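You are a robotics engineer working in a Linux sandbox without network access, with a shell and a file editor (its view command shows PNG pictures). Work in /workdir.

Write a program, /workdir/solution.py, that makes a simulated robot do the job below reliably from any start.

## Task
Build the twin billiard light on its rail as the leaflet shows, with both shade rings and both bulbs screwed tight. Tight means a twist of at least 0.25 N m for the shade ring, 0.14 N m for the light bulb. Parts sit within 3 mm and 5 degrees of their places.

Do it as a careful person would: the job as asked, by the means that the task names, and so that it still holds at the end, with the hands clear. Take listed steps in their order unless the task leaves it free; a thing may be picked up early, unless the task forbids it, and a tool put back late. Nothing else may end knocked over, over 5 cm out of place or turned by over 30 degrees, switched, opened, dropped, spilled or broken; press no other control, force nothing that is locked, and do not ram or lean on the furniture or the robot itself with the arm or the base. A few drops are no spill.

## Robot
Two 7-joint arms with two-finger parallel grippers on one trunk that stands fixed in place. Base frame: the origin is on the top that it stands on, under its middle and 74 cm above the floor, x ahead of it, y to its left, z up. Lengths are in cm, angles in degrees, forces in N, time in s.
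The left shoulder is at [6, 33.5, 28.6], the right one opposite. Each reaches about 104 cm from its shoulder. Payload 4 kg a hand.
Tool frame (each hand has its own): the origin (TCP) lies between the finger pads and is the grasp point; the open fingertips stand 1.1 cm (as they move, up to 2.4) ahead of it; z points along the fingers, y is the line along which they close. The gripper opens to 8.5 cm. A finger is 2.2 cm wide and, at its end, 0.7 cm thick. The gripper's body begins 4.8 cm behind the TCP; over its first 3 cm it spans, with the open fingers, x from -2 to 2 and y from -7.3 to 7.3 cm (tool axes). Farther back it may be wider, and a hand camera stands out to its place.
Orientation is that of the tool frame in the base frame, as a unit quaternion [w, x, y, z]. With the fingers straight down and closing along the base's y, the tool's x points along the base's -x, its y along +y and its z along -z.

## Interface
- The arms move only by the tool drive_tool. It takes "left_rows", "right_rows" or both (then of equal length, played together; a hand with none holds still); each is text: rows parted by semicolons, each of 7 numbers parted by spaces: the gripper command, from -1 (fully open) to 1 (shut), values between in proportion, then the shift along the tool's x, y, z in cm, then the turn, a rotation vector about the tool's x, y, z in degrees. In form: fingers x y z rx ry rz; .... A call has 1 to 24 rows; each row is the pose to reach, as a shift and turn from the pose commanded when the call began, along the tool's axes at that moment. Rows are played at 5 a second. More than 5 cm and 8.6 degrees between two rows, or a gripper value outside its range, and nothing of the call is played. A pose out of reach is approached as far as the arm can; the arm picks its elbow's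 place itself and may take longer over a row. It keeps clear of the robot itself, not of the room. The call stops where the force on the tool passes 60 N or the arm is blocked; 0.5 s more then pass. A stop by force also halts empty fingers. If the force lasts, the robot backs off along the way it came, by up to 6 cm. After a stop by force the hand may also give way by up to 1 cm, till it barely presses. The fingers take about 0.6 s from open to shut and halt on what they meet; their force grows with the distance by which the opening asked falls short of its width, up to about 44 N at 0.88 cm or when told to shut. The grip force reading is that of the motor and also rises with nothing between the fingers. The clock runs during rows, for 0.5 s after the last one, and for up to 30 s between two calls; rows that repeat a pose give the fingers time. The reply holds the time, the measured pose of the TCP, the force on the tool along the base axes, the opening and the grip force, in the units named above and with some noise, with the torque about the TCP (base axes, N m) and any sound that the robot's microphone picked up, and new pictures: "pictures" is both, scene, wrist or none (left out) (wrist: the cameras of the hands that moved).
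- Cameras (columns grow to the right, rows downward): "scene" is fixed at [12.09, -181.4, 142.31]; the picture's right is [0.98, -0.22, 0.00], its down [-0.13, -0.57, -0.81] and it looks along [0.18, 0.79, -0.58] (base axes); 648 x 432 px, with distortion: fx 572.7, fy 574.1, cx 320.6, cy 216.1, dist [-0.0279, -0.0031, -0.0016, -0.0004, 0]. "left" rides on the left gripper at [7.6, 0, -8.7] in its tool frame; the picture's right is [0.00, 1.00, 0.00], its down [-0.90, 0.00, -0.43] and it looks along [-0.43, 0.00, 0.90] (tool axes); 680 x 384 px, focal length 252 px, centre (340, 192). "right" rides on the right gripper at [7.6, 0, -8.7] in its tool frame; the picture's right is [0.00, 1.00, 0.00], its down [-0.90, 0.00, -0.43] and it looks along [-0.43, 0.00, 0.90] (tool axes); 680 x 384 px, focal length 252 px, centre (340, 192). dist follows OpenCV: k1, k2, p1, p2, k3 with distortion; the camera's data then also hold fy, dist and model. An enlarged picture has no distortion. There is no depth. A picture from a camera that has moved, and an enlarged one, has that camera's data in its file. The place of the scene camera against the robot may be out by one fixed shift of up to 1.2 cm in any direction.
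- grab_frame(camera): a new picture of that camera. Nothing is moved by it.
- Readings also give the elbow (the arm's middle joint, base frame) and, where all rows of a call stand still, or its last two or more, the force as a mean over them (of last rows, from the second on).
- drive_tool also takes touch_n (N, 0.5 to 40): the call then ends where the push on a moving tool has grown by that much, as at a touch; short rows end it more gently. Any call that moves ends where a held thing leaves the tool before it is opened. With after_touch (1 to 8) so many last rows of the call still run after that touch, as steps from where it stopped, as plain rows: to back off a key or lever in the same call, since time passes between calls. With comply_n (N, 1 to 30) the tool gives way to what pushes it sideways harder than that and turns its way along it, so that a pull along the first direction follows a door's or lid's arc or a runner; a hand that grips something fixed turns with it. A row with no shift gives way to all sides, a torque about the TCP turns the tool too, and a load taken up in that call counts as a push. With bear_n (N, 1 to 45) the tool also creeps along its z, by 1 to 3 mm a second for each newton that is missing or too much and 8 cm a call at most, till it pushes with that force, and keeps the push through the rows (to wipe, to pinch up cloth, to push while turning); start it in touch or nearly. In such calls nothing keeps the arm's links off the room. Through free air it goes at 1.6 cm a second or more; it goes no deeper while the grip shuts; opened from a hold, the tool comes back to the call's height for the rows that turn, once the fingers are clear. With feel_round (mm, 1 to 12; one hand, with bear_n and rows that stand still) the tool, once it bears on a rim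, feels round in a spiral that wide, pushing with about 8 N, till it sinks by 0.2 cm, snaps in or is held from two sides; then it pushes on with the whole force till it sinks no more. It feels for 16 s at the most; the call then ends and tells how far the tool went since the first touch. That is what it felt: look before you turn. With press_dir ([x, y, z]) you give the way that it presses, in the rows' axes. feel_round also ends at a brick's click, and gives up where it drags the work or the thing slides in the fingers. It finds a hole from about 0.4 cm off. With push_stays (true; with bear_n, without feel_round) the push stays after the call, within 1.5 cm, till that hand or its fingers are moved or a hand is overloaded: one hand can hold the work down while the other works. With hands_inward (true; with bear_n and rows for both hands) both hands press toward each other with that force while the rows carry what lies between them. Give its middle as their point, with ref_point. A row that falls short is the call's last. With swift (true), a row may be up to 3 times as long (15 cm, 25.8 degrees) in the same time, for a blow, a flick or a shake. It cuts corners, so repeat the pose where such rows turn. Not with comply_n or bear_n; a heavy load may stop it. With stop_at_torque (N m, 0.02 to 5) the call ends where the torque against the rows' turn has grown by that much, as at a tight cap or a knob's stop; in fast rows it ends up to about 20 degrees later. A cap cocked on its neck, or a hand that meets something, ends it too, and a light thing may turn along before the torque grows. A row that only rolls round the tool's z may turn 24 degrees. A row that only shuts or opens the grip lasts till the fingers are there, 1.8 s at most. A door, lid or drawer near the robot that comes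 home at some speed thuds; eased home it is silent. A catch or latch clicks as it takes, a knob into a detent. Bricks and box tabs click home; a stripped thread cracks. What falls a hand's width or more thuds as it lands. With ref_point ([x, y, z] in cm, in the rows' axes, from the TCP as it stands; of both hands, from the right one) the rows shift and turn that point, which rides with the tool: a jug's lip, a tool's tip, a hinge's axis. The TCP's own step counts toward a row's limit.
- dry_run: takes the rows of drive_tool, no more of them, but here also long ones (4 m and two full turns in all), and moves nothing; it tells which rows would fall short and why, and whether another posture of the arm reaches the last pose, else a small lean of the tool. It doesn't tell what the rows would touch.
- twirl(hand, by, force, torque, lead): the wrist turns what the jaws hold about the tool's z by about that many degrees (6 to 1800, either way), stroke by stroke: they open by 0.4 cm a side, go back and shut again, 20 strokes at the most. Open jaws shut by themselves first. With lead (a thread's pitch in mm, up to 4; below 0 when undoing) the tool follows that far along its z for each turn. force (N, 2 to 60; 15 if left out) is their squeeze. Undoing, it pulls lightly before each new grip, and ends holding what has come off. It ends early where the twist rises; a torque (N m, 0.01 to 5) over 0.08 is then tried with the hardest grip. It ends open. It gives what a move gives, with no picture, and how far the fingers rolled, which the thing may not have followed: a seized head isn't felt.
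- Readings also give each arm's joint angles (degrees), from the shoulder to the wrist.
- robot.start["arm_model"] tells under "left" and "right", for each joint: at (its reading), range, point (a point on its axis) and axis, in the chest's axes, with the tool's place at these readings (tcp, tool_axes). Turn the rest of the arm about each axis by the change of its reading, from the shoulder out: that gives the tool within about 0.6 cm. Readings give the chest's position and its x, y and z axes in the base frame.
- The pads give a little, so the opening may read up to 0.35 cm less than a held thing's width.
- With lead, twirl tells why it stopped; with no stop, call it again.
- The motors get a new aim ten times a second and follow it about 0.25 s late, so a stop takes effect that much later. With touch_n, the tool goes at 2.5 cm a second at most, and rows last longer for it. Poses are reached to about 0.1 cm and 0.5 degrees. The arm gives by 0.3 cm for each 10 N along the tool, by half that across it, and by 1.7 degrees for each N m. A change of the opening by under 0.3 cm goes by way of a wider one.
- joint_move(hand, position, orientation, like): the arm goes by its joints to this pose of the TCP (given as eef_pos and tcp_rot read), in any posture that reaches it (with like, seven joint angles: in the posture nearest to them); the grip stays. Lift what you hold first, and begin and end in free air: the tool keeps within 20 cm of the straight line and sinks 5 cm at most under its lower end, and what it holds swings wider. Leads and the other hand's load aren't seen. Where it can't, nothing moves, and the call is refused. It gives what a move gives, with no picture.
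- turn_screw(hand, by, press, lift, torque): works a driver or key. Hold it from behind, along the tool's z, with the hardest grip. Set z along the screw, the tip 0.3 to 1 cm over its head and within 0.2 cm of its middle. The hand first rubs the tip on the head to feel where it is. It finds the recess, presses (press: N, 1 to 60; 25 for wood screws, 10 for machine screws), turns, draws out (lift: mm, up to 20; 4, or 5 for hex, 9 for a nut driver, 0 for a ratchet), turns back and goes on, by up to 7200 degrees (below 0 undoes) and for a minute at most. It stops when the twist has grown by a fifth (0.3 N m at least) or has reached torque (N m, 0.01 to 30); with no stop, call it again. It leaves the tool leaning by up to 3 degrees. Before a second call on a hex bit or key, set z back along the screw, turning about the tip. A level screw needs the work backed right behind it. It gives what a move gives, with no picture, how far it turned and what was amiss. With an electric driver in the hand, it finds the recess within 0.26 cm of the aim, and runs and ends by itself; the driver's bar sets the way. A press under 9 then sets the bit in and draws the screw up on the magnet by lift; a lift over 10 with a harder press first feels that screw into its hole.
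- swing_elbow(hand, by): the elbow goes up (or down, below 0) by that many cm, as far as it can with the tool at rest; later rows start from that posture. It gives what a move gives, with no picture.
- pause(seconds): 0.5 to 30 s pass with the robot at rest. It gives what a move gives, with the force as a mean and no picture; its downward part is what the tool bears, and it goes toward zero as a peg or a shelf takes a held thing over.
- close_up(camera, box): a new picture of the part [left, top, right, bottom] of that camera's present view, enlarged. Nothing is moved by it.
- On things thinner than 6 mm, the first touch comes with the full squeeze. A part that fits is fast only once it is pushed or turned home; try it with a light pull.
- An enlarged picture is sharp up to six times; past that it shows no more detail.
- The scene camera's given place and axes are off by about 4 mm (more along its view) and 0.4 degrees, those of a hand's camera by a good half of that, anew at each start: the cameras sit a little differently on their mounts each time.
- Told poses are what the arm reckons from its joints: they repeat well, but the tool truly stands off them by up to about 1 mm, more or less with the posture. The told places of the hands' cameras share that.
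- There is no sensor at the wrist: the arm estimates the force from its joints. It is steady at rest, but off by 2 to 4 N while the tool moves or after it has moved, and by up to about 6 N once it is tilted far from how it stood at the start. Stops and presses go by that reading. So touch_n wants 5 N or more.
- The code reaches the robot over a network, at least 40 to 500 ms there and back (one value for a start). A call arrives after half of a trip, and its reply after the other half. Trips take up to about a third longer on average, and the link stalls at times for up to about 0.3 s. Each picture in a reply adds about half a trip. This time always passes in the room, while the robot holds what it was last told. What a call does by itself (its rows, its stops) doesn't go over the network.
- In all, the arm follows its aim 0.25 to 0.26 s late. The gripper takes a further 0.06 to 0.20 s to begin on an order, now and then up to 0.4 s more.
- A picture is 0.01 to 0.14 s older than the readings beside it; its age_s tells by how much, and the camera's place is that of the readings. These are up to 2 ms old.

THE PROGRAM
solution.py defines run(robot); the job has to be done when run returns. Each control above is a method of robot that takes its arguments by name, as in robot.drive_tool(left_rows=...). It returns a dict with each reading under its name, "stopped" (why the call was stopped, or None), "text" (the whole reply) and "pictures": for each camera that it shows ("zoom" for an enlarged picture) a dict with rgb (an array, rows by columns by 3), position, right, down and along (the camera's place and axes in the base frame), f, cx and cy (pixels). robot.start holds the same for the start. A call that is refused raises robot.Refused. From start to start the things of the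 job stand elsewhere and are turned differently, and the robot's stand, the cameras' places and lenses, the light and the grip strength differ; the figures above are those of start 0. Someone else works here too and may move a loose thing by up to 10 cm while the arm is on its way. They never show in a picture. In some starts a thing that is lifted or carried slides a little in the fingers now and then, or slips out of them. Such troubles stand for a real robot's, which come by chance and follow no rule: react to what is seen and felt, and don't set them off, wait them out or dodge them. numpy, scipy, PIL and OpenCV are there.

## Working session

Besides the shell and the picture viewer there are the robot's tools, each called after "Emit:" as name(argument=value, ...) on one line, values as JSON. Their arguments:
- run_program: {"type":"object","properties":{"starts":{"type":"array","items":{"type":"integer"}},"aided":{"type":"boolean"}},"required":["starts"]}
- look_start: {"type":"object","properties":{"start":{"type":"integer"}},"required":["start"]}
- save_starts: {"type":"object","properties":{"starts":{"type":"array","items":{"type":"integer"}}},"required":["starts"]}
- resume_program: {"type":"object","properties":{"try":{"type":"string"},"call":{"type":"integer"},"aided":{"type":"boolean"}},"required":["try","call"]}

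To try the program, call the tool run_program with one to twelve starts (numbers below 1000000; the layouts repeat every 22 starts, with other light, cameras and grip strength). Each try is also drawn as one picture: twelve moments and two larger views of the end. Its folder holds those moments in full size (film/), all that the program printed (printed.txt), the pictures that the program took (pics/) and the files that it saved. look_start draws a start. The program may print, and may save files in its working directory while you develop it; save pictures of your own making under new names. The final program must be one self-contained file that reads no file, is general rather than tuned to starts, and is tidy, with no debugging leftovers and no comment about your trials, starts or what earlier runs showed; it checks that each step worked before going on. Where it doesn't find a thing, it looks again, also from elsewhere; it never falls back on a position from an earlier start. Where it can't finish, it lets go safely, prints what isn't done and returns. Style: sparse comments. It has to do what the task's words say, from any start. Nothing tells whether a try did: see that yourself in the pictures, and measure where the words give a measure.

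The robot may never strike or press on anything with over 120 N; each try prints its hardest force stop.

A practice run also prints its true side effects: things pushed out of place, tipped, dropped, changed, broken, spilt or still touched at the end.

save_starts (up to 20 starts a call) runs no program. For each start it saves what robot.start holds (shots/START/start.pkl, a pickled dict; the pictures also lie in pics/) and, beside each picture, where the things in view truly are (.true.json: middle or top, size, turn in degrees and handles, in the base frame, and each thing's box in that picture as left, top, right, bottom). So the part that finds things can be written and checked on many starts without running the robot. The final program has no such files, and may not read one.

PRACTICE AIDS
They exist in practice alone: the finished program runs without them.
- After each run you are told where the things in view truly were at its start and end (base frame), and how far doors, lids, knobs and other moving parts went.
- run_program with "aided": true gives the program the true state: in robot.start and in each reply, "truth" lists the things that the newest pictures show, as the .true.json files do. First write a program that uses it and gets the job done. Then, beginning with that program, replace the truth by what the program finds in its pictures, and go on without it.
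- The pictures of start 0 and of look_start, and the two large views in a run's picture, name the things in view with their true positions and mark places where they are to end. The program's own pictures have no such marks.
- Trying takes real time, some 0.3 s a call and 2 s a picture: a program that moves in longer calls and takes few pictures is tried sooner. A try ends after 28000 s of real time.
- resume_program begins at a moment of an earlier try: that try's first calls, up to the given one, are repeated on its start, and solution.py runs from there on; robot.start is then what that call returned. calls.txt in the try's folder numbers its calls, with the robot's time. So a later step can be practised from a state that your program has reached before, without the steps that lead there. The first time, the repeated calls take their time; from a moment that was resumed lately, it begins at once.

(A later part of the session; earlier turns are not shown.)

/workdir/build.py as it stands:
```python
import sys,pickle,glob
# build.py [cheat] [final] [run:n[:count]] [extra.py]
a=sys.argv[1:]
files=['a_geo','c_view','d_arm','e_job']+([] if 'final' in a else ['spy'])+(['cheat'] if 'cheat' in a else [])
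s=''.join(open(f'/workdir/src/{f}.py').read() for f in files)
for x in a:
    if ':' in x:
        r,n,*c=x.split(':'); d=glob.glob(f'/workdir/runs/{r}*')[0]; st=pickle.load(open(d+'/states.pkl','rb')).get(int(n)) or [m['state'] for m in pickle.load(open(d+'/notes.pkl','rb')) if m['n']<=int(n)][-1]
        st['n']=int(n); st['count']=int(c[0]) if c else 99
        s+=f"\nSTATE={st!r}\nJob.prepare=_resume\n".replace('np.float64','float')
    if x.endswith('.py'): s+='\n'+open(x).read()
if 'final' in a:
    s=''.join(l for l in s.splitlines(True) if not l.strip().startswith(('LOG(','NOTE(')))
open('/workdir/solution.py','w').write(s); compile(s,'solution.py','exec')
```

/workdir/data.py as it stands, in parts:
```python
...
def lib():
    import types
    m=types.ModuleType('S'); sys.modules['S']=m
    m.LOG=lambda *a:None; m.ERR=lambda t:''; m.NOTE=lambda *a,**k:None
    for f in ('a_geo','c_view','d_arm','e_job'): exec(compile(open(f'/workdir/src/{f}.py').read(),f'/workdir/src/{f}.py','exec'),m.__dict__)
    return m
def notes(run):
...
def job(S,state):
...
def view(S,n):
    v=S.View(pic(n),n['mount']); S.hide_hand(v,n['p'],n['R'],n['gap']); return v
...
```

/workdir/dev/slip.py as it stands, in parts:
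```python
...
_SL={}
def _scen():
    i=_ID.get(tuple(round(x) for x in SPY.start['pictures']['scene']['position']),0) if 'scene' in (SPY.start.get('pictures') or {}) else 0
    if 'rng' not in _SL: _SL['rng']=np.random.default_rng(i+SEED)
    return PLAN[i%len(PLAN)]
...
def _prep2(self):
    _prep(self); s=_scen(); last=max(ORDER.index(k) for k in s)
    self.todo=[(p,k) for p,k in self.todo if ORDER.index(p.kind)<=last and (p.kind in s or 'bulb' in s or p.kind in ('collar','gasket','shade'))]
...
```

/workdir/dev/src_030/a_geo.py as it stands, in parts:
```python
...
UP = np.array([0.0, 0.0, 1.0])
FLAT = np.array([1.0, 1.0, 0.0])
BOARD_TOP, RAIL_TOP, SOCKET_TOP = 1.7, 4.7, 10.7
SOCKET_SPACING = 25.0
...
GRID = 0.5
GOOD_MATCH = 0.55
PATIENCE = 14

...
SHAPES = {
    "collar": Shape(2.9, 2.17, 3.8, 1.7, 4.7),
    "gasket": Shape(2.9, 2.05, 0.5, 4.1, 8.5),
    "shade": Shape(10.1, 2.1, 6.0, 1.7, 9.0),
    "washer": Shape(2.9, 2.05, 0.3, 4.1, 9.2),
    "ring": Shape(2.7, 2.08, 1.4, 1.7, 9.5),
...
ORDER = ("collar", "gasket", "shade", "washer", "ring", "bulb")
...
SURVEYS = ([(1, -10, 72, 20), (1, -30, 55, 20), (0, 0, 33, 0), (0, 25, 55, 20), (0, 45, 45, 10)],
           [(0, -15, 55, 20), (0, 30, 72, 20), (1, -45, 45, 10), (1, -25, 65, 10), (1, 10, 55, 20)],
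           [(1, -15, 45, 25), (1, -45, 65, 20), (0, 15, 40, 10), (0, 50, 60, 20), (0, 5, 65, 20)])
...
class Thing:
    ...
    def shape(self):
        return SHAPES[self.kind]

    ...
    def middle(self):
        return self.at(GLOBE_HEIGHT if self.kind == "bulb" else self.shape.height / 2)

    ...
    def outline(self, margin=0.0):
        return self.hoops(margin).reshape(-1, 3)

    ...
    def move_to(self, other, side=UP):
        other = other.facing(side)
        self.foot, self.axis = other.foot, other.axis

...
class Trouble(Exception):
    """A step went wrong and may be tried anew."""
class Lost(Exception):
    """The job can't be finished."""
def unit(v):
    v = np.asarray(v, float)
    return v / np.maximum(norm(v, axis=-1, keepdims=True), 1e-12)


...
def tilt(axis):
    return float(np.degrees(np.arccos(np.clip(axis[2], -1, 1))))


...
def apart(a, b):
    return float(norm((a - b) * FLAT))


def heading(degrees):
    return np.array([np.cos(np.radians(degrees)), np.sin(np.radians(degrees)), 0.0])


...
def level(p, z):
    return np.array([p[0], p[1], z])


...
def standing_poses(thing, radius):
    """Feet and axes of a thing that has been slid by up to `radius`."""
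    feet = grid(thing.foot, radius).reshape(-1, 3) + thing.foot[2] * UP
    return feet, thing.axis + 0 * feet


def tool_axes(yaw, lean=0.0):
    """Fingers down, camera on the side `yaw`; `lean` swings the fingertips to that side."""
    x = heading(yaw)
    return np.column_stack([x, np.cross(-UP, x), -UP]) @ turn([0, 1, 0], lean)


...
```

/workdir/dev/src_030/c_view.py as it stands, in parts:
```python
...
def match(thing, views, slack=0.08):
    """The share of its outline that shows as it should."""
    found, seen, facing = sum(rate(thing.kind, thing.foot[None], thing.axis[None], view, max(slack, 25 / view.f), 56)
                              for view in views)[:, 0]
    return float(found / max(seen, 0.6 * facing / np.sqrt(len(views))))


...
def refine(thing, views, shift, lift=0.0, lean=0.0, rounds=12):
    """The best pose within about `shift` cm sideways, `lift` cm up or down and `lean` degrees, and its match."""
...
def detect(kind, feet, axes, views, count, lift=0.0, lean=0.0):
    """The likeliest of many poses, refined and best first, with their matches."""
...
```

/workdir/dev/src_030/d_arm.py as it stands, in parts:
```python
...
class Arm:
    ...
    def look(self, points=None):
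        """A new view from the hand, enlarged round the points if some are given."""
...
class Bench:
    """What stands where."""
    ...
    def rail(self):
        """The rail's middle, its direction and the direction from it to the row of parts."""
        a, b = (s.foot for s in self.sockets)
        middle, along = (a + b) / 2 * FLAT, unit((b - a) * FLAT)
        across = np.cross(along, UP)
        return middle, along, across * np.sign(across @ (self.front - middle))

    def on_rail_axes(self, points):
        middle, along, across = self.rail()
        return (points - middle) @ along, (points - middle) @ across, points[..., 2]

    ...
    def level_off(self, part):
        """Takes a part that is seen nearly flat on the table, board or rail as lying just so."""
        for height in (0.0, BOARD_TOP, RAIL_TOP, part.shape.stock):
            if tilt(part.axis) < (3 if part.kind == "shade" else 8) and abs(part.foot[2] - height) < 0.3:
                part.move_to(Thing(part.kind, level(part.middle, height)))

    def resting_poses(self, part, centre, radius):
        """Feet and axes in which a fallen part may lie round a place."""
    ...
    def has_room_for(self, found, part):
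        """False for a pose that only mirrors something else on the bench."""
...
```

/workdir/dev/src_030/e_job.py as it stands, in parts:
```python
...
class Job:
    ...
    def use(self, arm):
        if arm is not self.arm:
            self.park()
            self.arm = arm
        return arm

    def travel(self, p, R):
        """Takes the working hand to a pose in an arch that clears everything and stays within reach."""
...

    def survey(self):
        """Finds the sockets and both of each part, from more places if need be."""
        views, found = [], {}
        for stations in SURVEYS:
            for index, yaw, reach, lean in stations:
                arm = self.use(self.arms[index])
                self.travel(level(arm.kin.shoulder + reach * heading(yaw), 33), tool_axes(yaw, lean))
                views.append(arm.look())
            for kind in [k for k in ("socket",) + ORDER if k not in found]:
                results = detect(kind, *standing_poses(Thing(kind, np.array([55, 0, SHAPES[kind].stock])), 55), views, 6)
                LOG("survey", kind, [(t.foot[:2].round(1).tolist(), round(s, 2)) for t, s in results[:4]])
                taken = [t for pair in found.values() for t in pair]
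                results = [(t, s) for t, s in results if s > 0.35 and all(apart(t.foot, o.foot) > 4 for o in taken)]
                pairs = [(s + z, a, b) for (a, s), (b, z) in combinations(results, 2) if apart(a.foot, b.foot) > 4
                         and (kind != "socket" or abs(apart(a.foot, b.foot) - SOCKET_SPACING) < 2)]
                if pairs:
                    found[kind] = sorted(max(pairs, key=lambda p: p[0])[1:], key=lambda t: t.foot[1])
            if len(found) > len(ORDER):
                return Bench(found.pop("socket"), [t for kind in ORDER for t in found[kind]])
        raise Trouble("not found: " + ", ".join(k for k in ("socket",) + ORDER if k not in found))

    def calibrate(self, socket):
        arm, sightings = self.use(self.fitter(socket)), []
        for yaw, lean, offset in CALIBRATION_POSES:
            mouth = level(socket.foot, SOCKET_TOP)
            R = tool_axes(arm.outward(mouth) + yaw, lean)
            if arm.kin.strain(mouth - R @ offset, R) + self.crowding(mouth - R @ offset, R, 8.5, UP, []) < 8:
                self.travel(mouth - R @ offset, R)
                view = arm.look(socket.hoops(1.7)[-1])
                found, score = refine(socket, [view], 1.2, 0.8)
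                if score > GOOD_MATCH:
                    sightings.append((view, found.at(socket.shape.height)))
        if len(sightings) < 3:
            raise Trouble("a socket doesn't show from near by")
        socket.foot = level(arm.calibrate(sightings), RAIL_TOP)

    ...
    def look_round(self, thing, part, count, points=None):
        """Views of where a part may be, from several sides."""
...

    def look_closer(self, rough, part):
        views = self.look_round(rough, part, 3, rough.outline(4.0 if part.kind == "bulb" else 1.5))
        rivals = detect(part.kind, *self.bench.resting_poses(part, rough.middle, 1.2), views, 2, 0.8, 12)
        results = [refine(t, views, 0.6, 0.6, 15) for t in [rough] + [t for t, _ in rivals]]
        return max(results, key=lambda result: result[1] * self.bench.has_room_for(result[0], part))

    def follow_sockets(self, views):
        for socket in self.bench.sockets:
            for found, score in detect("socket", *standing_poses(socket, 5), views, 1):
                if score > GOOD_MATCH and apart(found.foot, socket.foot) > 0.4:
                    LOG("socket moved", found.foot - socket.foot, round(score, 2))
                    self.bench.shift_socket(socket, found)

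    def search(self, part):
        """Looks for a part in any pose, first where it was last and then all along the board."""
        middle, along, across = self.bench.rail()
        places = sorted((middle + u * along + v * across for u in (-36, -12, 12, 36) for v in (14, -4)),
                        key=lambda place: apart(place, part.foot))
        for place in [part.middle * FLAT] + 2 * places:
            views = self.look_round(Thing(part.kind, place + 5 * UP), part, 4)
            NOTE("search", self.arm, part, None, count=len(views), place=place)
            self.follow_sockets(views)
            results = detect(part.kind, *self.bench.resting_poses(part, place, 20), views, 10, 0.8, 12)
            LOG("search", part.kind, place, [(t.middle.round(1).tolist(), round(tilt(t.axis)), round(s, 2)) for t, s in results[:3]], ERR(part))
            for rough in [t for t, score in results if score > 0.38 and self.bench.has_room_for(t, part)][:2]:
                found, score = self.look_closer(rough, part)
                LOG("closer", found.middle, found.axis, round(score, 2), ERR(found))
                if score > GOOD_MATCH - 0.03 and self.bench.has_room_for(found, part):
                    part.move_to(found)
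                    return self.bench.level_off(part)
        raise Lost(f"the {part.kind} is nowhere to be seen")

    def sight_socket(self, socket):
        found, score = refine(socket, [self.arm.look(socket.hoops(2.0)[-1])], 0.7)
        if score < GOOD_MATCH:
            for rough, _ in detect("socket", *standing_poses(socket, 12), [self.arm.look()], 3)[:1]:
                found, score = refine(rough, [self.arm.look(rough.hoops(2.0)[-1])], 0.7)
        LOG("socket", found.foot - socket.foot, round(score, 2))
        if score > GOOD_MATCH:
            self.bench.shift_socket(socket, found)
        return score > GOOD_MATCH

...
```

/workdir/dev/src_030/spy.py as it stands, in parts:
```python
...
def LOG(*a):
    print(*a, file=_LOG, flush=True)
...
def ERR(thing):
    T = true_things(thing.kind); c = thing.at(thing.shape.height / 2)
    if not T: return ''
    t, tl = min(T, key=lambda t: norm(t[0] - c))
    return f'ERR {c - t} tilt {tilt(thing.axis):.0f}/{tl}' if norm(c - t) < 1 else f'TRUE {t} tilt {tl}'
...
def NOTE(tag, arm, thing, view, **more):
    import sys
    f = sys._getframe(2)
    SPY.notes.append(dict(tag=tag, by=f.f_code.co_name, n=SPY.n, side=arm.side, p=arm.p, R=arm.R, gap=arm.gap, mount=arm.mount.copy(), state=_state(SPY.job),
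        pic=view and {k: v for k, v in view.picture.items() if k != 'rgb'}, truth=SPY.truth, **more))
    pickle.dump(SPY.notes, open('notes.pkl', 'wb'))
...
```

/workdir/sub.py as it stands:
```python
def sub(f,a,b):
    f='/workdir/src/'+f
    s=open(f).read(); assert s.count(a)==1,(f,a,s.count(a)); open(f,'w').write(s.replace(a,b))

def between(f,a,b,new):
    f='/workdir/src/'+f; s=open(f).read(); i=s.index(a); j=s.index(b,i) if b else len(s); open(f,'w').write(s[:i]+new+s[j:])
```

```bash
cd /workdir && for s in 108 111; do echo == $s; W=190 ./ev 030_start$s 'held|socket |put|inspect|shade check' | awk '/ring 0/{f=1} f' | head -42; done
```

```text
== 108
FIT 465 ring 0
choose ring right 1.2 [48.37 -17.76 4.01] yaw -15 z [0. 0. -1.] 5.4 False [20. 40. 0. 105. -0. 35. -35.]
confirm ring [-0.55 0.14 0.01] 0.02 1.0 
confirm ring [0.47 0.01 -0. ] 0.02 1.0 
TROUBLE the ring isn't where it was
search ring [48.37 -17.76 0. ] [([48.8, 1.7, 6.2], 32, 0.55), ([48.8, 1.7, 14.6], 38, 0.69), ([30.8, -7.3, 16.6], 26, 0.51)] 
closer [46.88 3.04 2.73] [-0.5 0.5 0.71] 0.48 
closer [48.53 2.35 3.94] [-0.71 0.71 0.04] 0.78 
FIT 499 ring 0
TROUBLE the ring lies where no hand can take it
search ring [48.53 2.35 0. ] [([55.5, 13.1, 10.2], 1, 0.73), ([33.2, 12.1, 2.0], 43, 0.66), ([32.6, 11.3, 2.0], 43, 0.64)] 
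closer [34.21 11.08 1.66] [-0.55 0.45 0.7 ] 0.89 
FIT 513 ring 0
choose ring right 17.4 [34.99 13.36 3.78] yaw -39 z [0.01 -0.01 -1. ] 0.9 True [58. 49. 0. 84. 1. 47. -98.]
confirm ring [-1.41 1.18 0.09] 0.31 1.0 
confirm ring [-0.73 0.16 0.29] 0.83 0.96875 
confirm ring [0.31 0.38 -0.13] 0.88 0.875 
choose ring right 23.4 [32.17 10.52 4.16] yaw -32 z [-0.19 -0.14 -0.97] 0.9 True [56. 52. 0. 77. -5. 63. -85.]
confirm ring [-0.22 1.19 0.09] 0.82 1.0 
confirm ring [0.67 -0.52 -0.07] 0.9 0.96875 
confirm ring [0.14 -0.22 -0.08] 0.84 0.875 
TROUBLE the fingers missed the ring
search ring [34.39 12.08 0. ] [([30.4, 11.3, 2.2], 85, 0.48), ([31.6, 14.1, 2.1], 92, 0.45), ([31.6, 14.1, 2.0], 88, 0.45)] 
closer [31.06 12.3 1.83] [-0.76 0.62 0.17] 0.66 
FIT 548 ring 0
choose ring right 25.8 [33.2 13.45 2.58] yaw 141 z [-0.16 0.13 -0.98] 0.9 True [53. 49. 0. 88. -18. 44. 101.]
confirm ring [-1.8 -0.87 0.01] 0.52 1.0 
confirm ring [-1.63 -1.3 -0.21] 0.53 0.90625 
TROUBLE the ring isn't where it was
search ring [31.06 12.3 0. ] [([32.2, 13.4, 2.4], 91, 0.46), ([33.4, 14.8, 2.2], 91, 0.46), ([30.2, 10.9, 2.3], 91, 0.46)] 
closer [31.27 14.47 2. ] [-0.4 0.62 0.67] 0.56 
FIT 572 ring 0
choose ring right 15.5 [30.68 15.65 3.95] yaw -46 z [-0.06 -0.21 -0.98] 5.4 False [64. 57. 0. 67. 2. 69. -112.]
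confirm ring [0.8 0.98 -0.14] 0.46 1.0 
confirm ring [0.62 0.96 -0.45] 0.46 1.0 
TROUBLE the ring isn't where it was
search ring [31.27 14.47 0. ] [([29.6, 13.7, 1.9], 89, 0.48), ([31.2, 15.4, 2.3], 89, 0.47), ([28.5, 12.6, 2.3], 88, 0.47)] 
closer [29.24 13.56 1.84] [0.63 -0.77 -0.08] 0.62 
FIT 593 ring 0
choose ring right 25.0 [29.72 12.97 2.32] yaw 129 z [-0.07 0.09 -0.99] 5.4 True [59. 47. 0. 94. -10. 37. 79.]
confirm ring [0.21 0.01 0.16] 0.72 1.0 
confirm ring [-0.19 -0.4 0.02] 0.75 1.0 
== 111
FIT 608 ring 0
choose ring right 3.5 [69.13 0.96 4.23] yaw 75 z [0.07 0.25 -0.97] 5.4 False [23. 64. 0. 50. -14. 57. 59.]
confirm ring [1.59 3.55 0. ] 0.02 1.0 
confirm ring [-0.22 0.68 0.01] 0.02 1.0 
TROUBLE the ring isn't where it was
search ring [69.23 1.33 0. ] [([61.2, 20.3, 15.8], 44, 0.59), ([55.3, 12.8, 10.1], 1, 0.74), ([60.9, 19.2, 16.8], 44, 0.55)] 
closer [61.31 20.51 17.35] [-0.59 -0.77 0.26] 0.32 
closer [61.67 18.98 15.89] [0.68 0.73 0.05] 0.37 
search ring [64.79 2.53 0. ] [([55.3, 12.8, 10.2], 2, 0.76), ([55.4, 12.6, 10.5], 39, 0.57), ([63.0, -12.6, 1.5], 62, 0.54)] 
search ring [81.74 19.53 0. ] [([96.4, 19.2, 2.0], 59, 0.5), ([93.7, 16.4, 2.0], 60, 0.46), ([79.5, 2.4, 2.1], 60, 0.44)] 
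closer [96.52 18.88 2.27] [0.68 -0.67 0.3 ] 0.42 
closer [94.72 15.45 2.46] [-0.15 0.99 -0.03] 0.67 
FIT 676 ring 0
choose ring left 37.6 [95.62 16.95 4.49] yaw -92 z [0.72 -0.17 -0.68] 0.9 True [9. 74. 0. 44. -12. 15. 88.]
TROUBLE the left arm stopped: it fell short
search ring [94.72 15.45 0. ] [([86.7, 10.4, 1.1], 75, 0.69), ([100.2, 23.7, 0.2], 76, 0.68), ([82.2, 5.7, 0.9], 75, 0.67)] 
closer [105.89 17.9 2.22] [0.04 -1. 0. ] 0.85 
FIT 688 ring 0
TROUBLE the ring lies where no hand can take it
search ring [105.89 17.9 0. ] [([124.8, 18.3, 3.0], 90, 0.84), ([120.5, 18.3, 1.8], 90, 0.83), ([118.6, 18.4, 2.5], 89, 0.81)] 
closer [125.81 18.43 2.28] [0. 1. 0.] 0.91 
FIT 692 ring 0
TROUBLE the ring lies where no hand can take it
search ring [125.81 18.43 0. ] [([131.8, 18.3, 2.3], 90, 0.88), ([133.5, 18.3, 2.3], 90, 0.87), ([125.0, 18.4, 2.8], 91, 0.86)] 
closer [132.54 18.23 2.26] [-0.01 -1. -0. ] 0.89 
FIT 695 ring 0
TROUBLE the ring lies where no hand can take it
search ring [132.54 18.23 0. ] [([130.9, 18.2, 2.7], 90, 0.86), ([127.8, 18.3, 2.4], 89, 0.87), ([133.5, 18.2, 2.2], 90, 0.86)] 
closer [132.14 18.24 2.79] [-0. 1. -0.01] 0.86 
FIT 698 ring 0
TROUBLE the ring lies where no hand can take it
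search ring [132.14 18.24 0. ] [([125.4, 18.3, 2.6], 89, 0.77), ([134.0, 18.2, 3.3], 91, 0.84), ([130.6, 18.2, 2.4], 90, 0.82)] 
closer [127.11 18.26 2.92] [0.02 1. 0.01] 0.81 
FIT 701 ring 0
TROUBLE the ring lies where no hand can take it
search ring [127.11 18.26 0. ] [([131.4, 18.3, 2.6], 90, 0.8), ([137.4, 18.2, 2.8], 90, 0.78), ([126.2, 18.3, 2.1], 90, 0.78)] 
closer [131.32 18.22 2.11] [0.01 1. 0. ] 0.85 
FIT 704 ring 0
TROUBLE the ring lies where no hand can take it
search ring [131.32 18.22 0. ] [([136.2, 18.2, 2.5], 90, 0.86), ([130.4, 18.2, 2.2], 90, 0.85), ([132.9, 18.2, 2.6], 89, 0.85)] 
closer [135.58 18.19 3.08] [0. 1. -0.01] 0.86 
FIT 707 ring 0
```

```bash
cd /workdir && for s in 100 101 102 103 104 105 106 107 109 110; do echo == $s; W=150 ./ev 030_start$s | grep -E 'survey (collar|ring|bulb)'; done; for s in 102 105; do echo == $s; W=190 ./ev 030_start$s | grep -B4 -A5 TROUBLE; done
```

```text
== 100
survey collar [([49.1, -17.7], 0.71), ([68.3, 1.6], 0.54), ([87.4, 20.8], 0.38), ([30.7, -37.0], 0.35)]
survey ring [([87.3, 20.9], 0.75), ([68.8, 1.8], 0.56), ([29.9, -36.7], 0.69), ([48.6, -18.3], 0.37)]
survey bulb [([55.9, -11.0], 0.57), ([61.6, -5.3], 0.61), ([31.9, -36.4], 0.41), ([35.4, 23.8], 0.34)]
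== 101
survey collar [([48.9, -17.4], 0.68), ([68.1, 1.8], 0.65), ([87.1, 21.0], 0.39), ([30.4, -36.1], 0.36)]
survey ring [([87.1, 21.0], 0.75), ([68.5, 2.0], 0.56), ([29.8, -36.5], 0.71), ([48.3, -18.0], 0.39)]
survey bulb [([61.3, -4.9], 0.72), ([55.6, -10.5], 0.65), ([31.8, -36.1], 0.41), ([36.8, 21.2], 0.34)]
== 102
survey collar [([68.1, 1.8], 0.61), ([48.9, -17.4], 0.61), ([87.3, 21.0], 0.38), ([30.4, -36.3], 0.36)]
survey ring [([87.4, 21.0], 0.71), ([29.8, -36.6], 0.68), ([68.7, 1.8], 0.55), ([48.6, -18.0], 0.45)]
survey bulb [([61.4, -4.8], 0.68), ([55.8, -10.6], 0.61), ([31.9, -36.2], 0.42), ([48.1, 27.3], 0.31)]
== 103
survey collar [([68.3, 1.5], 0.65), ([49.0, -17.6], 0.59), ([87.5, 20.7], 0.39), ([30.7, -36.1], 0.35)]
survey ring [([87.5, 20.7], 0.75), ([30.0, -36.6], 0.68), ([68.8, 1.9], 0.48), ([48.7, -18.0], 0.44)]
survey bulb [([61.5, -5.2], 0.79), ([55.9, -10.9], 0.69), ([31.9, -36.1], 0.45), ([83.5, 18.4], 0.27)]
== 104
survey collar [([49.4, -17.2], 0.64), ([68.3, 1.9], 0.63), ([30.9, -35.9], 0.39), ([87.3, 20.8], 0.37)]
survey ring [([87.0, 20.8], 0.67), ([30.1, -36.4], 0.72), ([68.8, 2.1], 0.49), ([48.7, -17.9], 0.4)]
survey bulb [([55.9, -10.6], 0.7), ([61.5, -4.9], 0.76), ([32.1, -35.9], 0.45), ([86.4, 20.8], 0.32)]
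== 105
survey collar [([48.9, -17.1], 0.68), ([68.0, 1.9], 0.65), ([87.3, 20.9], 0.41), ([30.7, -35.7], 0.36)]
survey ring [([87.3, 21.0], 0.74), ([30.0, -36.1], 0.7), ([68.7, 2.2], 0.47), ([48.5, -17.7], 0.4)]
survey bulb [([61.3, -4.8], 0.77), ([55.7, -10.5], 0.69), ([31.9, -35.8], 0.41), ([39.6, 27.4], 0.33)]
== 106
survey collar [([49.2, -17.5], 0.66), ([68.2, 1.6], 0.64), ([87.3, 20.4], 0.38), ([30.7, -36.2], 0.38)]
survey ring [([87.1, 20.5], 0.75), ([30.1, -36.5], 0.69), ([68.7, 1.6], 0.46), ([48.8, -18.0], 0.43)]
survey bulb [([55.8, -10.8], 0.65), ([61.4, -5.2], 0.7), ([32.1, -36.2], 0.42), ([36.8, 22.1], 0.33)]
== 107
survey collar [([49.1, -17.6], 0.68), ([68.2, 1.5], 0.64), ([87.3, 20.7], 0.39), ([30.5, -36.3], 0.38)]
survey ring [([87.4, 20.9], 0.68), ([29.9, -36.7], 0.7), ([68.9, 1.9], 0.49), ([48.5, -18.3], 0.4)]
survey bulb [([61.5, -5.2], 0.77), ([55.7, -11.0], 0.68), ([31.9, -36.3], 0.41), ([36.7, 25.3], 0.34)]
== 109
survey collar [([68.2, 1.9], 0.66), ([49.3, -17.1], 0.55), ([87.2, 20.9], 0.34), ([30.6, -36.2], 0.34)]
survey ring [([87.2, 21.0], 0.75), ([29.9, -36.5], 0.68), ([68.9, 2.3], 0.46), ([21.9, -20.2], 0.42)]
survey bulb [([61.5, -4.9], 0.78), ([55.8, -10.6], 0.65), ([31.9, -36.1], 0.42), ([52.8, 33.3], 0.41)]
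== 110
survey collar [([49.3, -17.3], 0.68), ([68.4, 1.9], 0.65), ([87.4, 21.1], 0.4), ([31.0, -36.5], 0.33)]
survey ring [([87.3, 21.0], 0.73), ([68.9, 2.2], 0.56), ([30.1, -36.4], 0.71), ([48.6, -17.9], 0.41)]
survey bulb [([61.5, -4.8], 0.77), ([55.9, -10.5], 0.67), ([32.2, -35.9], 0.39), ([45.5, 33.5], 0.41)]
== 102
FIT 378 ring 0
choose ring right 0.9 [29.95 -36.57 4.1 ] yaw 0 z [-0.09 0. -1. ] 5.4 False [-8. 28. 0. 139. 2. 18. 6.]
confirm ring [0.11 0.19 -0.06] 0.87 1.0 
confirm ring [-0.36 0.75 0.01] 0.02 1.0 
TROUBLE the ring isn't where it was
search ring [29.94 -36.38 0. ] [([25.9, -28.4, 2.4], 3, 0.7), ([25.9, -28.4, 2.4], 2, 0.7), ([25.9, -28.4, 2.4], 2, 0.7)] 
closer [25.9 -28.35 2.37] [-0. -0.01 1. ] 0.9 
FIT 401 ring 0
choose ring right 4.4 [26.13 -28.29 4.17] yaw 15 z [-0.17 -0.04 -0.98] 5.4 False [13. 29. 0. 141. 1. 21. 1.]
confirm ring [-0.06 -0.02 -0.07] 0.88 1.0 
== 105
FIT 48 collar 1
choose collar left 1.4 [67.87 1.92 5.56] yaw 0 z [0.17 0. -0.98] 5.8 False [29. 60. 0. 57. 6. 55. -32.]
confirm collar [0.21 -0.13 -0.05] 0.91 1.0 
confirm collar [-0.43 1.29 0.01] 0.03 1.0 
TROUBLE the collar isn't where it was
search collar [68.23 1.8 0. ] [([63.8, 8.3, 3.5], 1, 0.75), ([63.8, 8.7, 3.7], 14, 0.67), ([63.5, 8.4, 3.8], 14, 0.65)] 
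closer [63.81 8.25 3.64] [-0. -0. 1.] 0.88 
FIT 73 collar 1
choose collar left 2.9 [63.81 8.25 5.4 ] yaw -15 z [0. 0. -1.] 5.8 False [23. 57. 0. 62. -0. 61. -8.]
confirm collar [-0.01 -0.01 0.03] 0.86 1.0 
```

```bash
cd /workdir && cat dev/show.py; python - <<'EOF'
import sys; sys.path.insert(0,'/workdir')
from data import *
for r,a,b in (('030_start108',485,525),('030_start111',660,700)):
    N=notes(r)
    print([(n['n'],n['by']) for n in N if a<n['n']<b and n['pic']])
EOF
```

```text
import sys; sys.path.insert(0,'/workdir')
from data import *; from mont import mont
# show.py run:call:count ...
ims=[]
for a in sys.argv[1:]:
    r,c,k=a.split(':'); N=[n for n in notes(r) if n.get('file') and n['n']>=int(c)][:int(k)]
    print(r,[(n['n'],n['by']) for n in N]); ims+=[n['file'] for n in N]
mont(ims,'/tmp/m.png',3,0.62)
[(488, 'look_round'), (491, 'look_round'), (493, 'look_round'), (496, 'look_round'), (499, 'look_round'), (503, 'look_round'), (505, 'look_round'), (508, 'look_round'), (511, 'look_round'), (513, 'look_round'), (515, 'confirm'), (516, 'glance'), (518, 'confirm'), (520, 'confirm'), (523, 'confirm')]
[(662, 'look_round'), (665, 'look_round'), (668, 'look_round'), (670, 'look_round'), (674, 'look_round'), (676, 'look_round'), (680, 'look_round'), (682, 'look_round'), (684, 'look_round'), (686, 'look_round'), (688, 'look_round'), (691, 'look_round'), (692, 'look_round'), (694, 'look_round'), (695, 'look_round'), (697, 'look_round'), (698, 'look_round')]
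```

```bash
cd /workdir && python dev/show.py 030_start108:493:3 030_start108:508:3 030_start108:518:3 030_start111:670:3 030_start111:688:3
```

```text
030_start108 [(493, 'look_round'), (496, 'look_round'), (499, 'look_round')]
030_start108 [(508, 'look_round'), (511, 'look_round'), (513, 'look_round')]
030_start108 [(518, 'confirm'), (520, 'confirm'), (523, 'confirm')]
030_start111 [(670, 'look_round'), (674, 'look_round'), (676, 'look_round')]
030_start111 [(688, 'look_round'), (691, 'look_round'), (692, 'look_round')]
```

View /tmp/m.png

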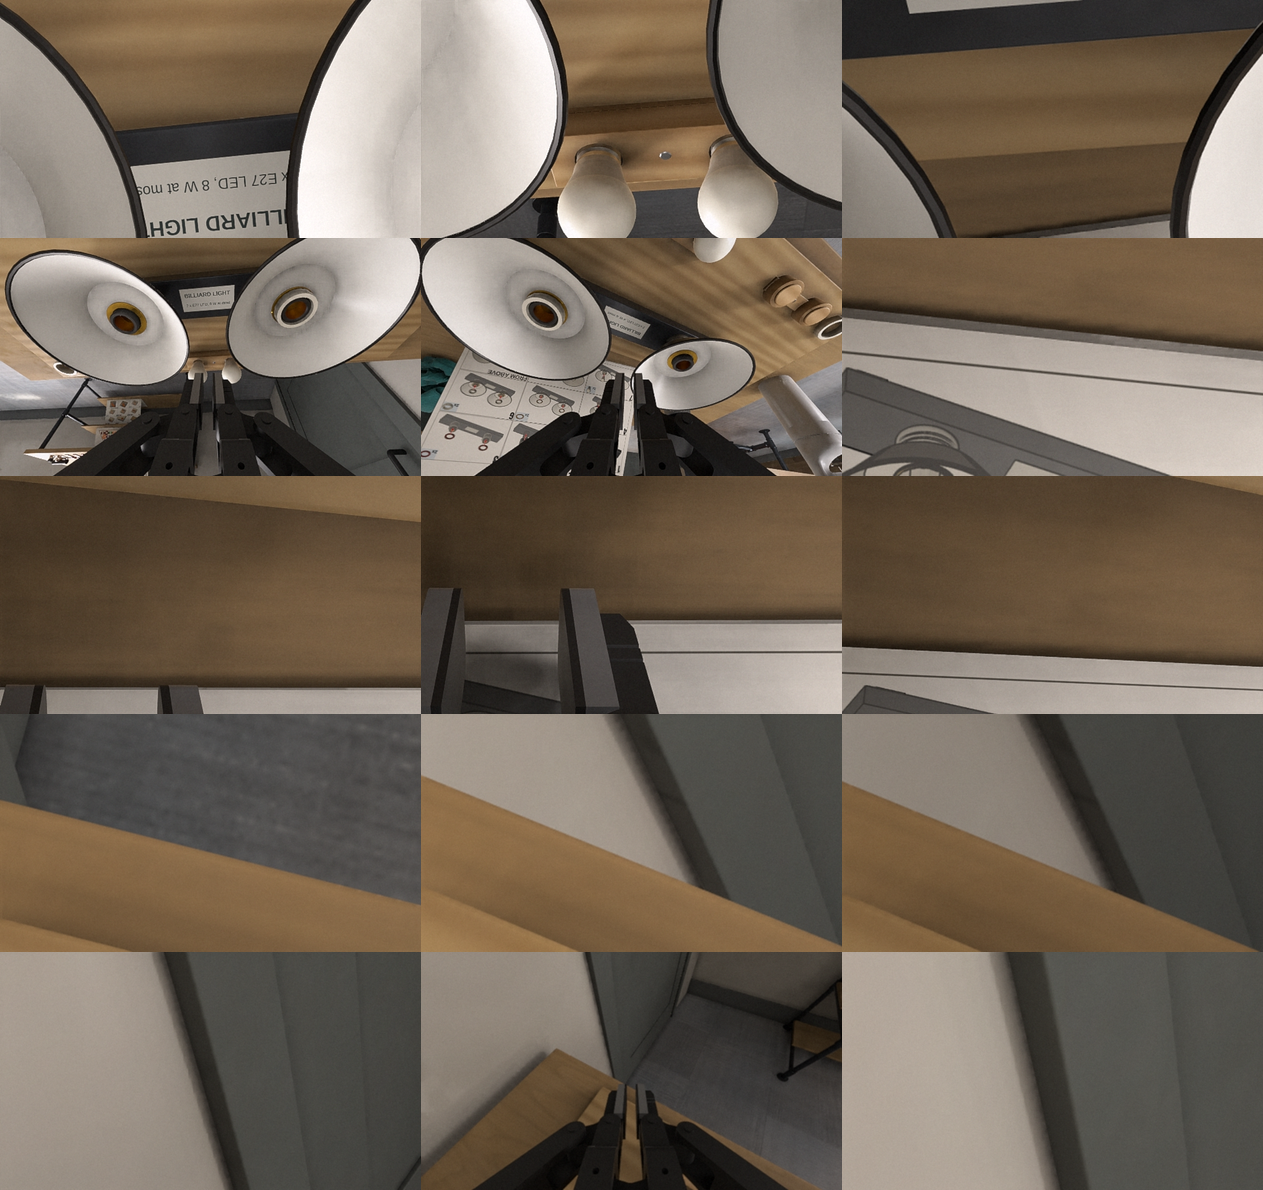

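```bash
cd /workdir && cat > /tmp/e.py <<'EOF'
import sys; sys.path.insert(0,'/workdir')
from sub import *
between('e_job.py','    def survey(self):','    def calibrate(self, socket):','''    def survey(self):
        """Finds the sockets and both of each part, from more places if need be."""
        views, kinds = [], ("socket",) + ORDER
        for stations, enough in zip(SURVEYS, (0.45, 0.4, 0.35)):
            for index, yaw, reach, lean in stations:
                arm = self.use(self.arms[index])
                self.travel(level(arm.kin.shoulder + reach * heading(yaw), 33), tool_axes(yaw, lean))
                views.append(arm.look())
            results = [detect(kind, *standing_poses(Thing(kind, np.array([55, 0, SHAPES[kind].stock])), 55), views, 6)
                       for kind in kinds]
            LOG("survey", *[f"\\nsurvey {k} {[(t.foot[:2].round(1).tolist(), round(s, 2)) for t, s in r[:4]]}" for k, r in zip(kinds, results)])
            pairs = [(s + z, a, b) for (a, s), (b, z) in combinations(results[0], 2)
                     if min(s, z) > 0.35 and abs(apart(a.foot, b.foot) - SOCKET_SPACING) < 2]
            found = list(max(pairs, key=lambda pair: pair[0], default=[0])[1:])
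            # Rings and collars look alike, so a place goes to the kind that matches it best.
            for thing, score in sorted(sum(results[1:], []), key=lambda result: -result[1]):
                wanted = [t.kind for t in found].count(thing.kind) < 2
                if wanted and score > enough and all(apart(thing.foot, t.foot) > 4 for t in found):
                    found.append(thing)
            missing = Counter(2 * kinds) - Counter(t.kind for t in found)
            if not missing:
                found.sort(key=lambda t: (kinds.index(t.kind), t.foot[1]))
                return Bench(found[:2], found[2:])
        raise Lost("not found: " + ", ".join(missing.elements()))

''')
between('e_job.py','    def look_closer(self','    def follow_sockets(','''    def look_closer(self, rough, part):
        views = self.look_round(rough, part, 3, rough.outline(4.0 if part.kind == "bulb" else 1.5))
        rivals = detect(part.kind, *self.bench.resting_poses(part, rough.middle, 1.2), views, 2, 0.8, 12)
        best = (rough, 0.0)
        for guess in [rough] + [t for t, _ in rivals]:
            found, score = refine(guess, views, 0.6, 0.6, 15)
            if part.shape.height < part.shape.radius:
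                # Seen edge on, a ring looks like any straight edge.
                telling = [view for view in views if abs(unit(view.eye - found.middle) @ found.axis) > 0.35]
                score = match(found, telling) if telling else 0.0
            if score > best[1] and self.bench.has_room_for(found, part):
                best = (found, score)
        return best

''')
between('e_job.py','        for place in [part.middle * FLAT] + 2 * places:','    def sight_socket(','''        best = (None, 0.0)
        for i, place in enumerate([part.middle * FLAT] + 2 * places):
            views = self.look_round(Thing(part.kind, place + 5 * UP), part, 4)
            NOTE("search", self.arm, part, None, count=len(views), place=place)
            self.follow_sockets(views)
            results = detect(part.kind, *self.bench.resting_poses(part, place, 20), views, 10, 0.8, 12)
            LOG("search", part.kind, place, [(t.middle.round(1).tolist(), round(tilt(t.axis)), round(s, 2)) for t, s in results[:3]], ERR(part))
            for rough in [t for t, score in results if score > 0.38 and self.bench.has_room_for(t, part)][:2]:
                if best[1] < SURE_MATCH:
                    best = max(best, self.look_closer(rough, part), key=lambda result: result[1])
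            if best[1] >= (SURE_MATCH if i < len(places) else GOOD_MATCH - 0.05):
                part.move_to(best[0])
                return self.bench.level_off(part)
        raise Lost(f"the {part.kind} is nowhere to be seen")

''')
sub('e_job.py','''                best = (found, score)
        return best
''','''                best = (found, score)
        LOG("closer", part.kind, best[0].middle, best[0].axis, round(best[1], 2), ERR(best[0]))
        return best
''')
sub('a_geo.py','GOOD_MATCH = 0.55\n','GOOD_MATCH, SURE_MATCH = 0.55, 0.65\n')
EOF
python /tmp/e.py; cat dev/v10.py; grep -h '^closer' runs/02[6-9]*/log.txt | grep ERR | awk '{print}' | sed 's/  */ /g; s/\[ /[/g; s/ \]/]/g' | awk '{print $8}' | sort | uniq -c | awk '{printf "%s:%s ",$2,$1}'
```

```text
# offline: all 'closer' verifications of a kind, redone with the current code
import sys,re; sys.path.insert(0,'/workdir')
from data import *
S=lib(); kind=sys.argv[1]
for run in sys.argv[2:]:
    N=notes(run); L=open(f'/workdir/runs/{run}/log.txt').read().split('\n'); last=0; k=None; done=[]
    for l in L:
        if l.startswith('  '): last=int(l.split()[0])
        if l.startswith('search'): k=l.split()[1]
        if l.startswith('closer') and k==kind:
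            mid,ax=[np.array(x.split(),float) for x in re.findall(r'\[([^\]]*)\]',l)[:2]]
            if any(np.linalg.norm(mid-d)<1 for d in done): continue
            done.append(mid)
            M=[n for n in N if n.get('file') and n['by'] in('look_round','<listcomp>') and n['n']<=last+1][-3:]
            j=job(S,M[0]['state']); part=j.todo[0][0]
            V=[view(S,n).block(j.bench.others(part)) for n in M]
            t=S.Thing(kind,np.zeros(3),S.unit(ax)); t.foot=mid-t.middle
            f,s=S.refine(t,V,0.6,0.6,15)
            T=[x for n in M for x in true(n['truth'],kind)]; c=f.at(f.shape.height/2)
            e=min(T,key=lambda x:np.linalg.norm(x[0]-c)) if T else (c+99,0)
            old=l.split(']')[2].split()[0]
            print(run,last,mid,'old',old,'new %.2f'%s,('ERR %s tilt %.0f/%d'%(c-e[0],S.tilt(f.axis),e[1])) if np.linalg.norm(c-e[0])<2.5 else 'false')
0.31:3 0.32:1 0.33:2 0.58:1 0.59:1 0.6:4 0.61:6 0.62:8 0.63:3 0.64:7 0.65:10 0.66:13 0.67:11 0.68:2 0.69:3 0.7:5 0.71:8 0.72:8 0.73:22 0.74:9 0.75:8 0.76:12 0.77:10 0.78:10 0.79:11 0.8:4 0.81:1 0.82:2 0.83:4 0.84:9 0.85:5 0.86:12 0.87:11 0.88:14 0.89:3 0.9:4 0.91:15 0.92:11 0.93:13 0.94:10 0.95:12 0.96:1 
```

```bash
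cd /workdir && cat > dev/v13.py <<'EOF'
# offline: survey on recorded views
import sys,time; sys.path.insert(0,'/workdir')
from data import *
S=lib()
TR={'socket':[(37.85,-4.61),(55.53,13.06)],'collar':[(49.1,-17.3),(68.2,1.8)],'gasket':[(42.8,-23.7),(74.6,8.1)],'shade':[(21.6,-20.2),(71.1,29.3)],'washer':[(36.4,-30.1),(81,14.5)],'ring':[(30.1,-36.4),(87.3,20.9)],'bulb':[(55.9,-10.6),(61.5,-5)]}
for run in sys.argv[1:]:
    N=notes(run); V=[view(S,n) for n in N if n['by']=='survey']
    j=job(S,[n['state'] for n in N if n['state']][0]); j.bench=None
    j.travel=lambda *a:None
    it=iter(V)
    for a in j.arms: a.look=lambda: next(it)
    t=time.time()
    try:
        b=j.survey(); T=b.sockets+b.parts
        print(run,'max err %.2f'%max(np.linalg.norm(x.foot[:2]-TR[x.kind][i%2]) for i,x in enumerate(T)),'%.0fs'%(time.time()-t),flush=True)
    except StopIteration: print(run,'wants more views')
EOF
(python dev/v13.py 030_start{100,101,102,103,104,108} & python dev/v13.py 030_start{105,106,107,109,110,111}; wait)
```

```text
030_start100 max err 0.41 15s
030_start105 max err 0.32 17s
030_start101 max err 0.39 15s
030_start106 max err 0.44 16s
030_start102 max err 0.32 15s
030_start107 max err 0.41 15s
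030_start103 max err 0.29 15s
030_start109 max err 0.39 15s
030_start104 max err 0.30 17s
030_start110 max err 0.34 16s
030_start108 max err 0.55 14s
030_start111 max err 0.66 15s
```

```bash
cd /workdir && cat > dev/forget.py <<'EOF'
# practice only: makes the program believe a part is somewhere else
_adv3=Job.advance
_FG=set()
def _adv4(self,part,socket):
    if 'forget' in _scen() and part.kind in _scen() and part not in _FG:
        _FG.add(part); _SL[id(part)]=99
        m,a,c=self.bench.rail(); u=self.bench.on_rail_axes(part.foot)[0]
        part.foot=m-np.sign(u)*_SL['rng'].uniform(15,40)*a+_SL['rng'].uniform(-10,15)*c+BOARD_TOP*UP
        LOG('FORGET',part.kind,part.foot)
        raise Trouble('forgotten')
    return _adv3(self,part,socket)
Job.advance=_adv4
EOF
sed -i 's/last=max(ORDER.index(k) for k in s)/last=max(ORDER.index(k) for k in s if k in ORDER)/' dev/slip.py
cat > /tmp/plan.py <<'EOF'
SEED=300; TIMES=2
PLAN=[('forget','ring','bulb'),('forget','ring','bulb'),('forget','collar','gasket','shade','washer'),('bulb',),('bulb',),('bulb',),('washer',),('washer',),('collar',),('ring',),('shade','ring'),('gasket','washer')]
EOF
python build.py /tmp/plan.py dev/slip.py dev/forget.py
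```

```text
(no output)
```

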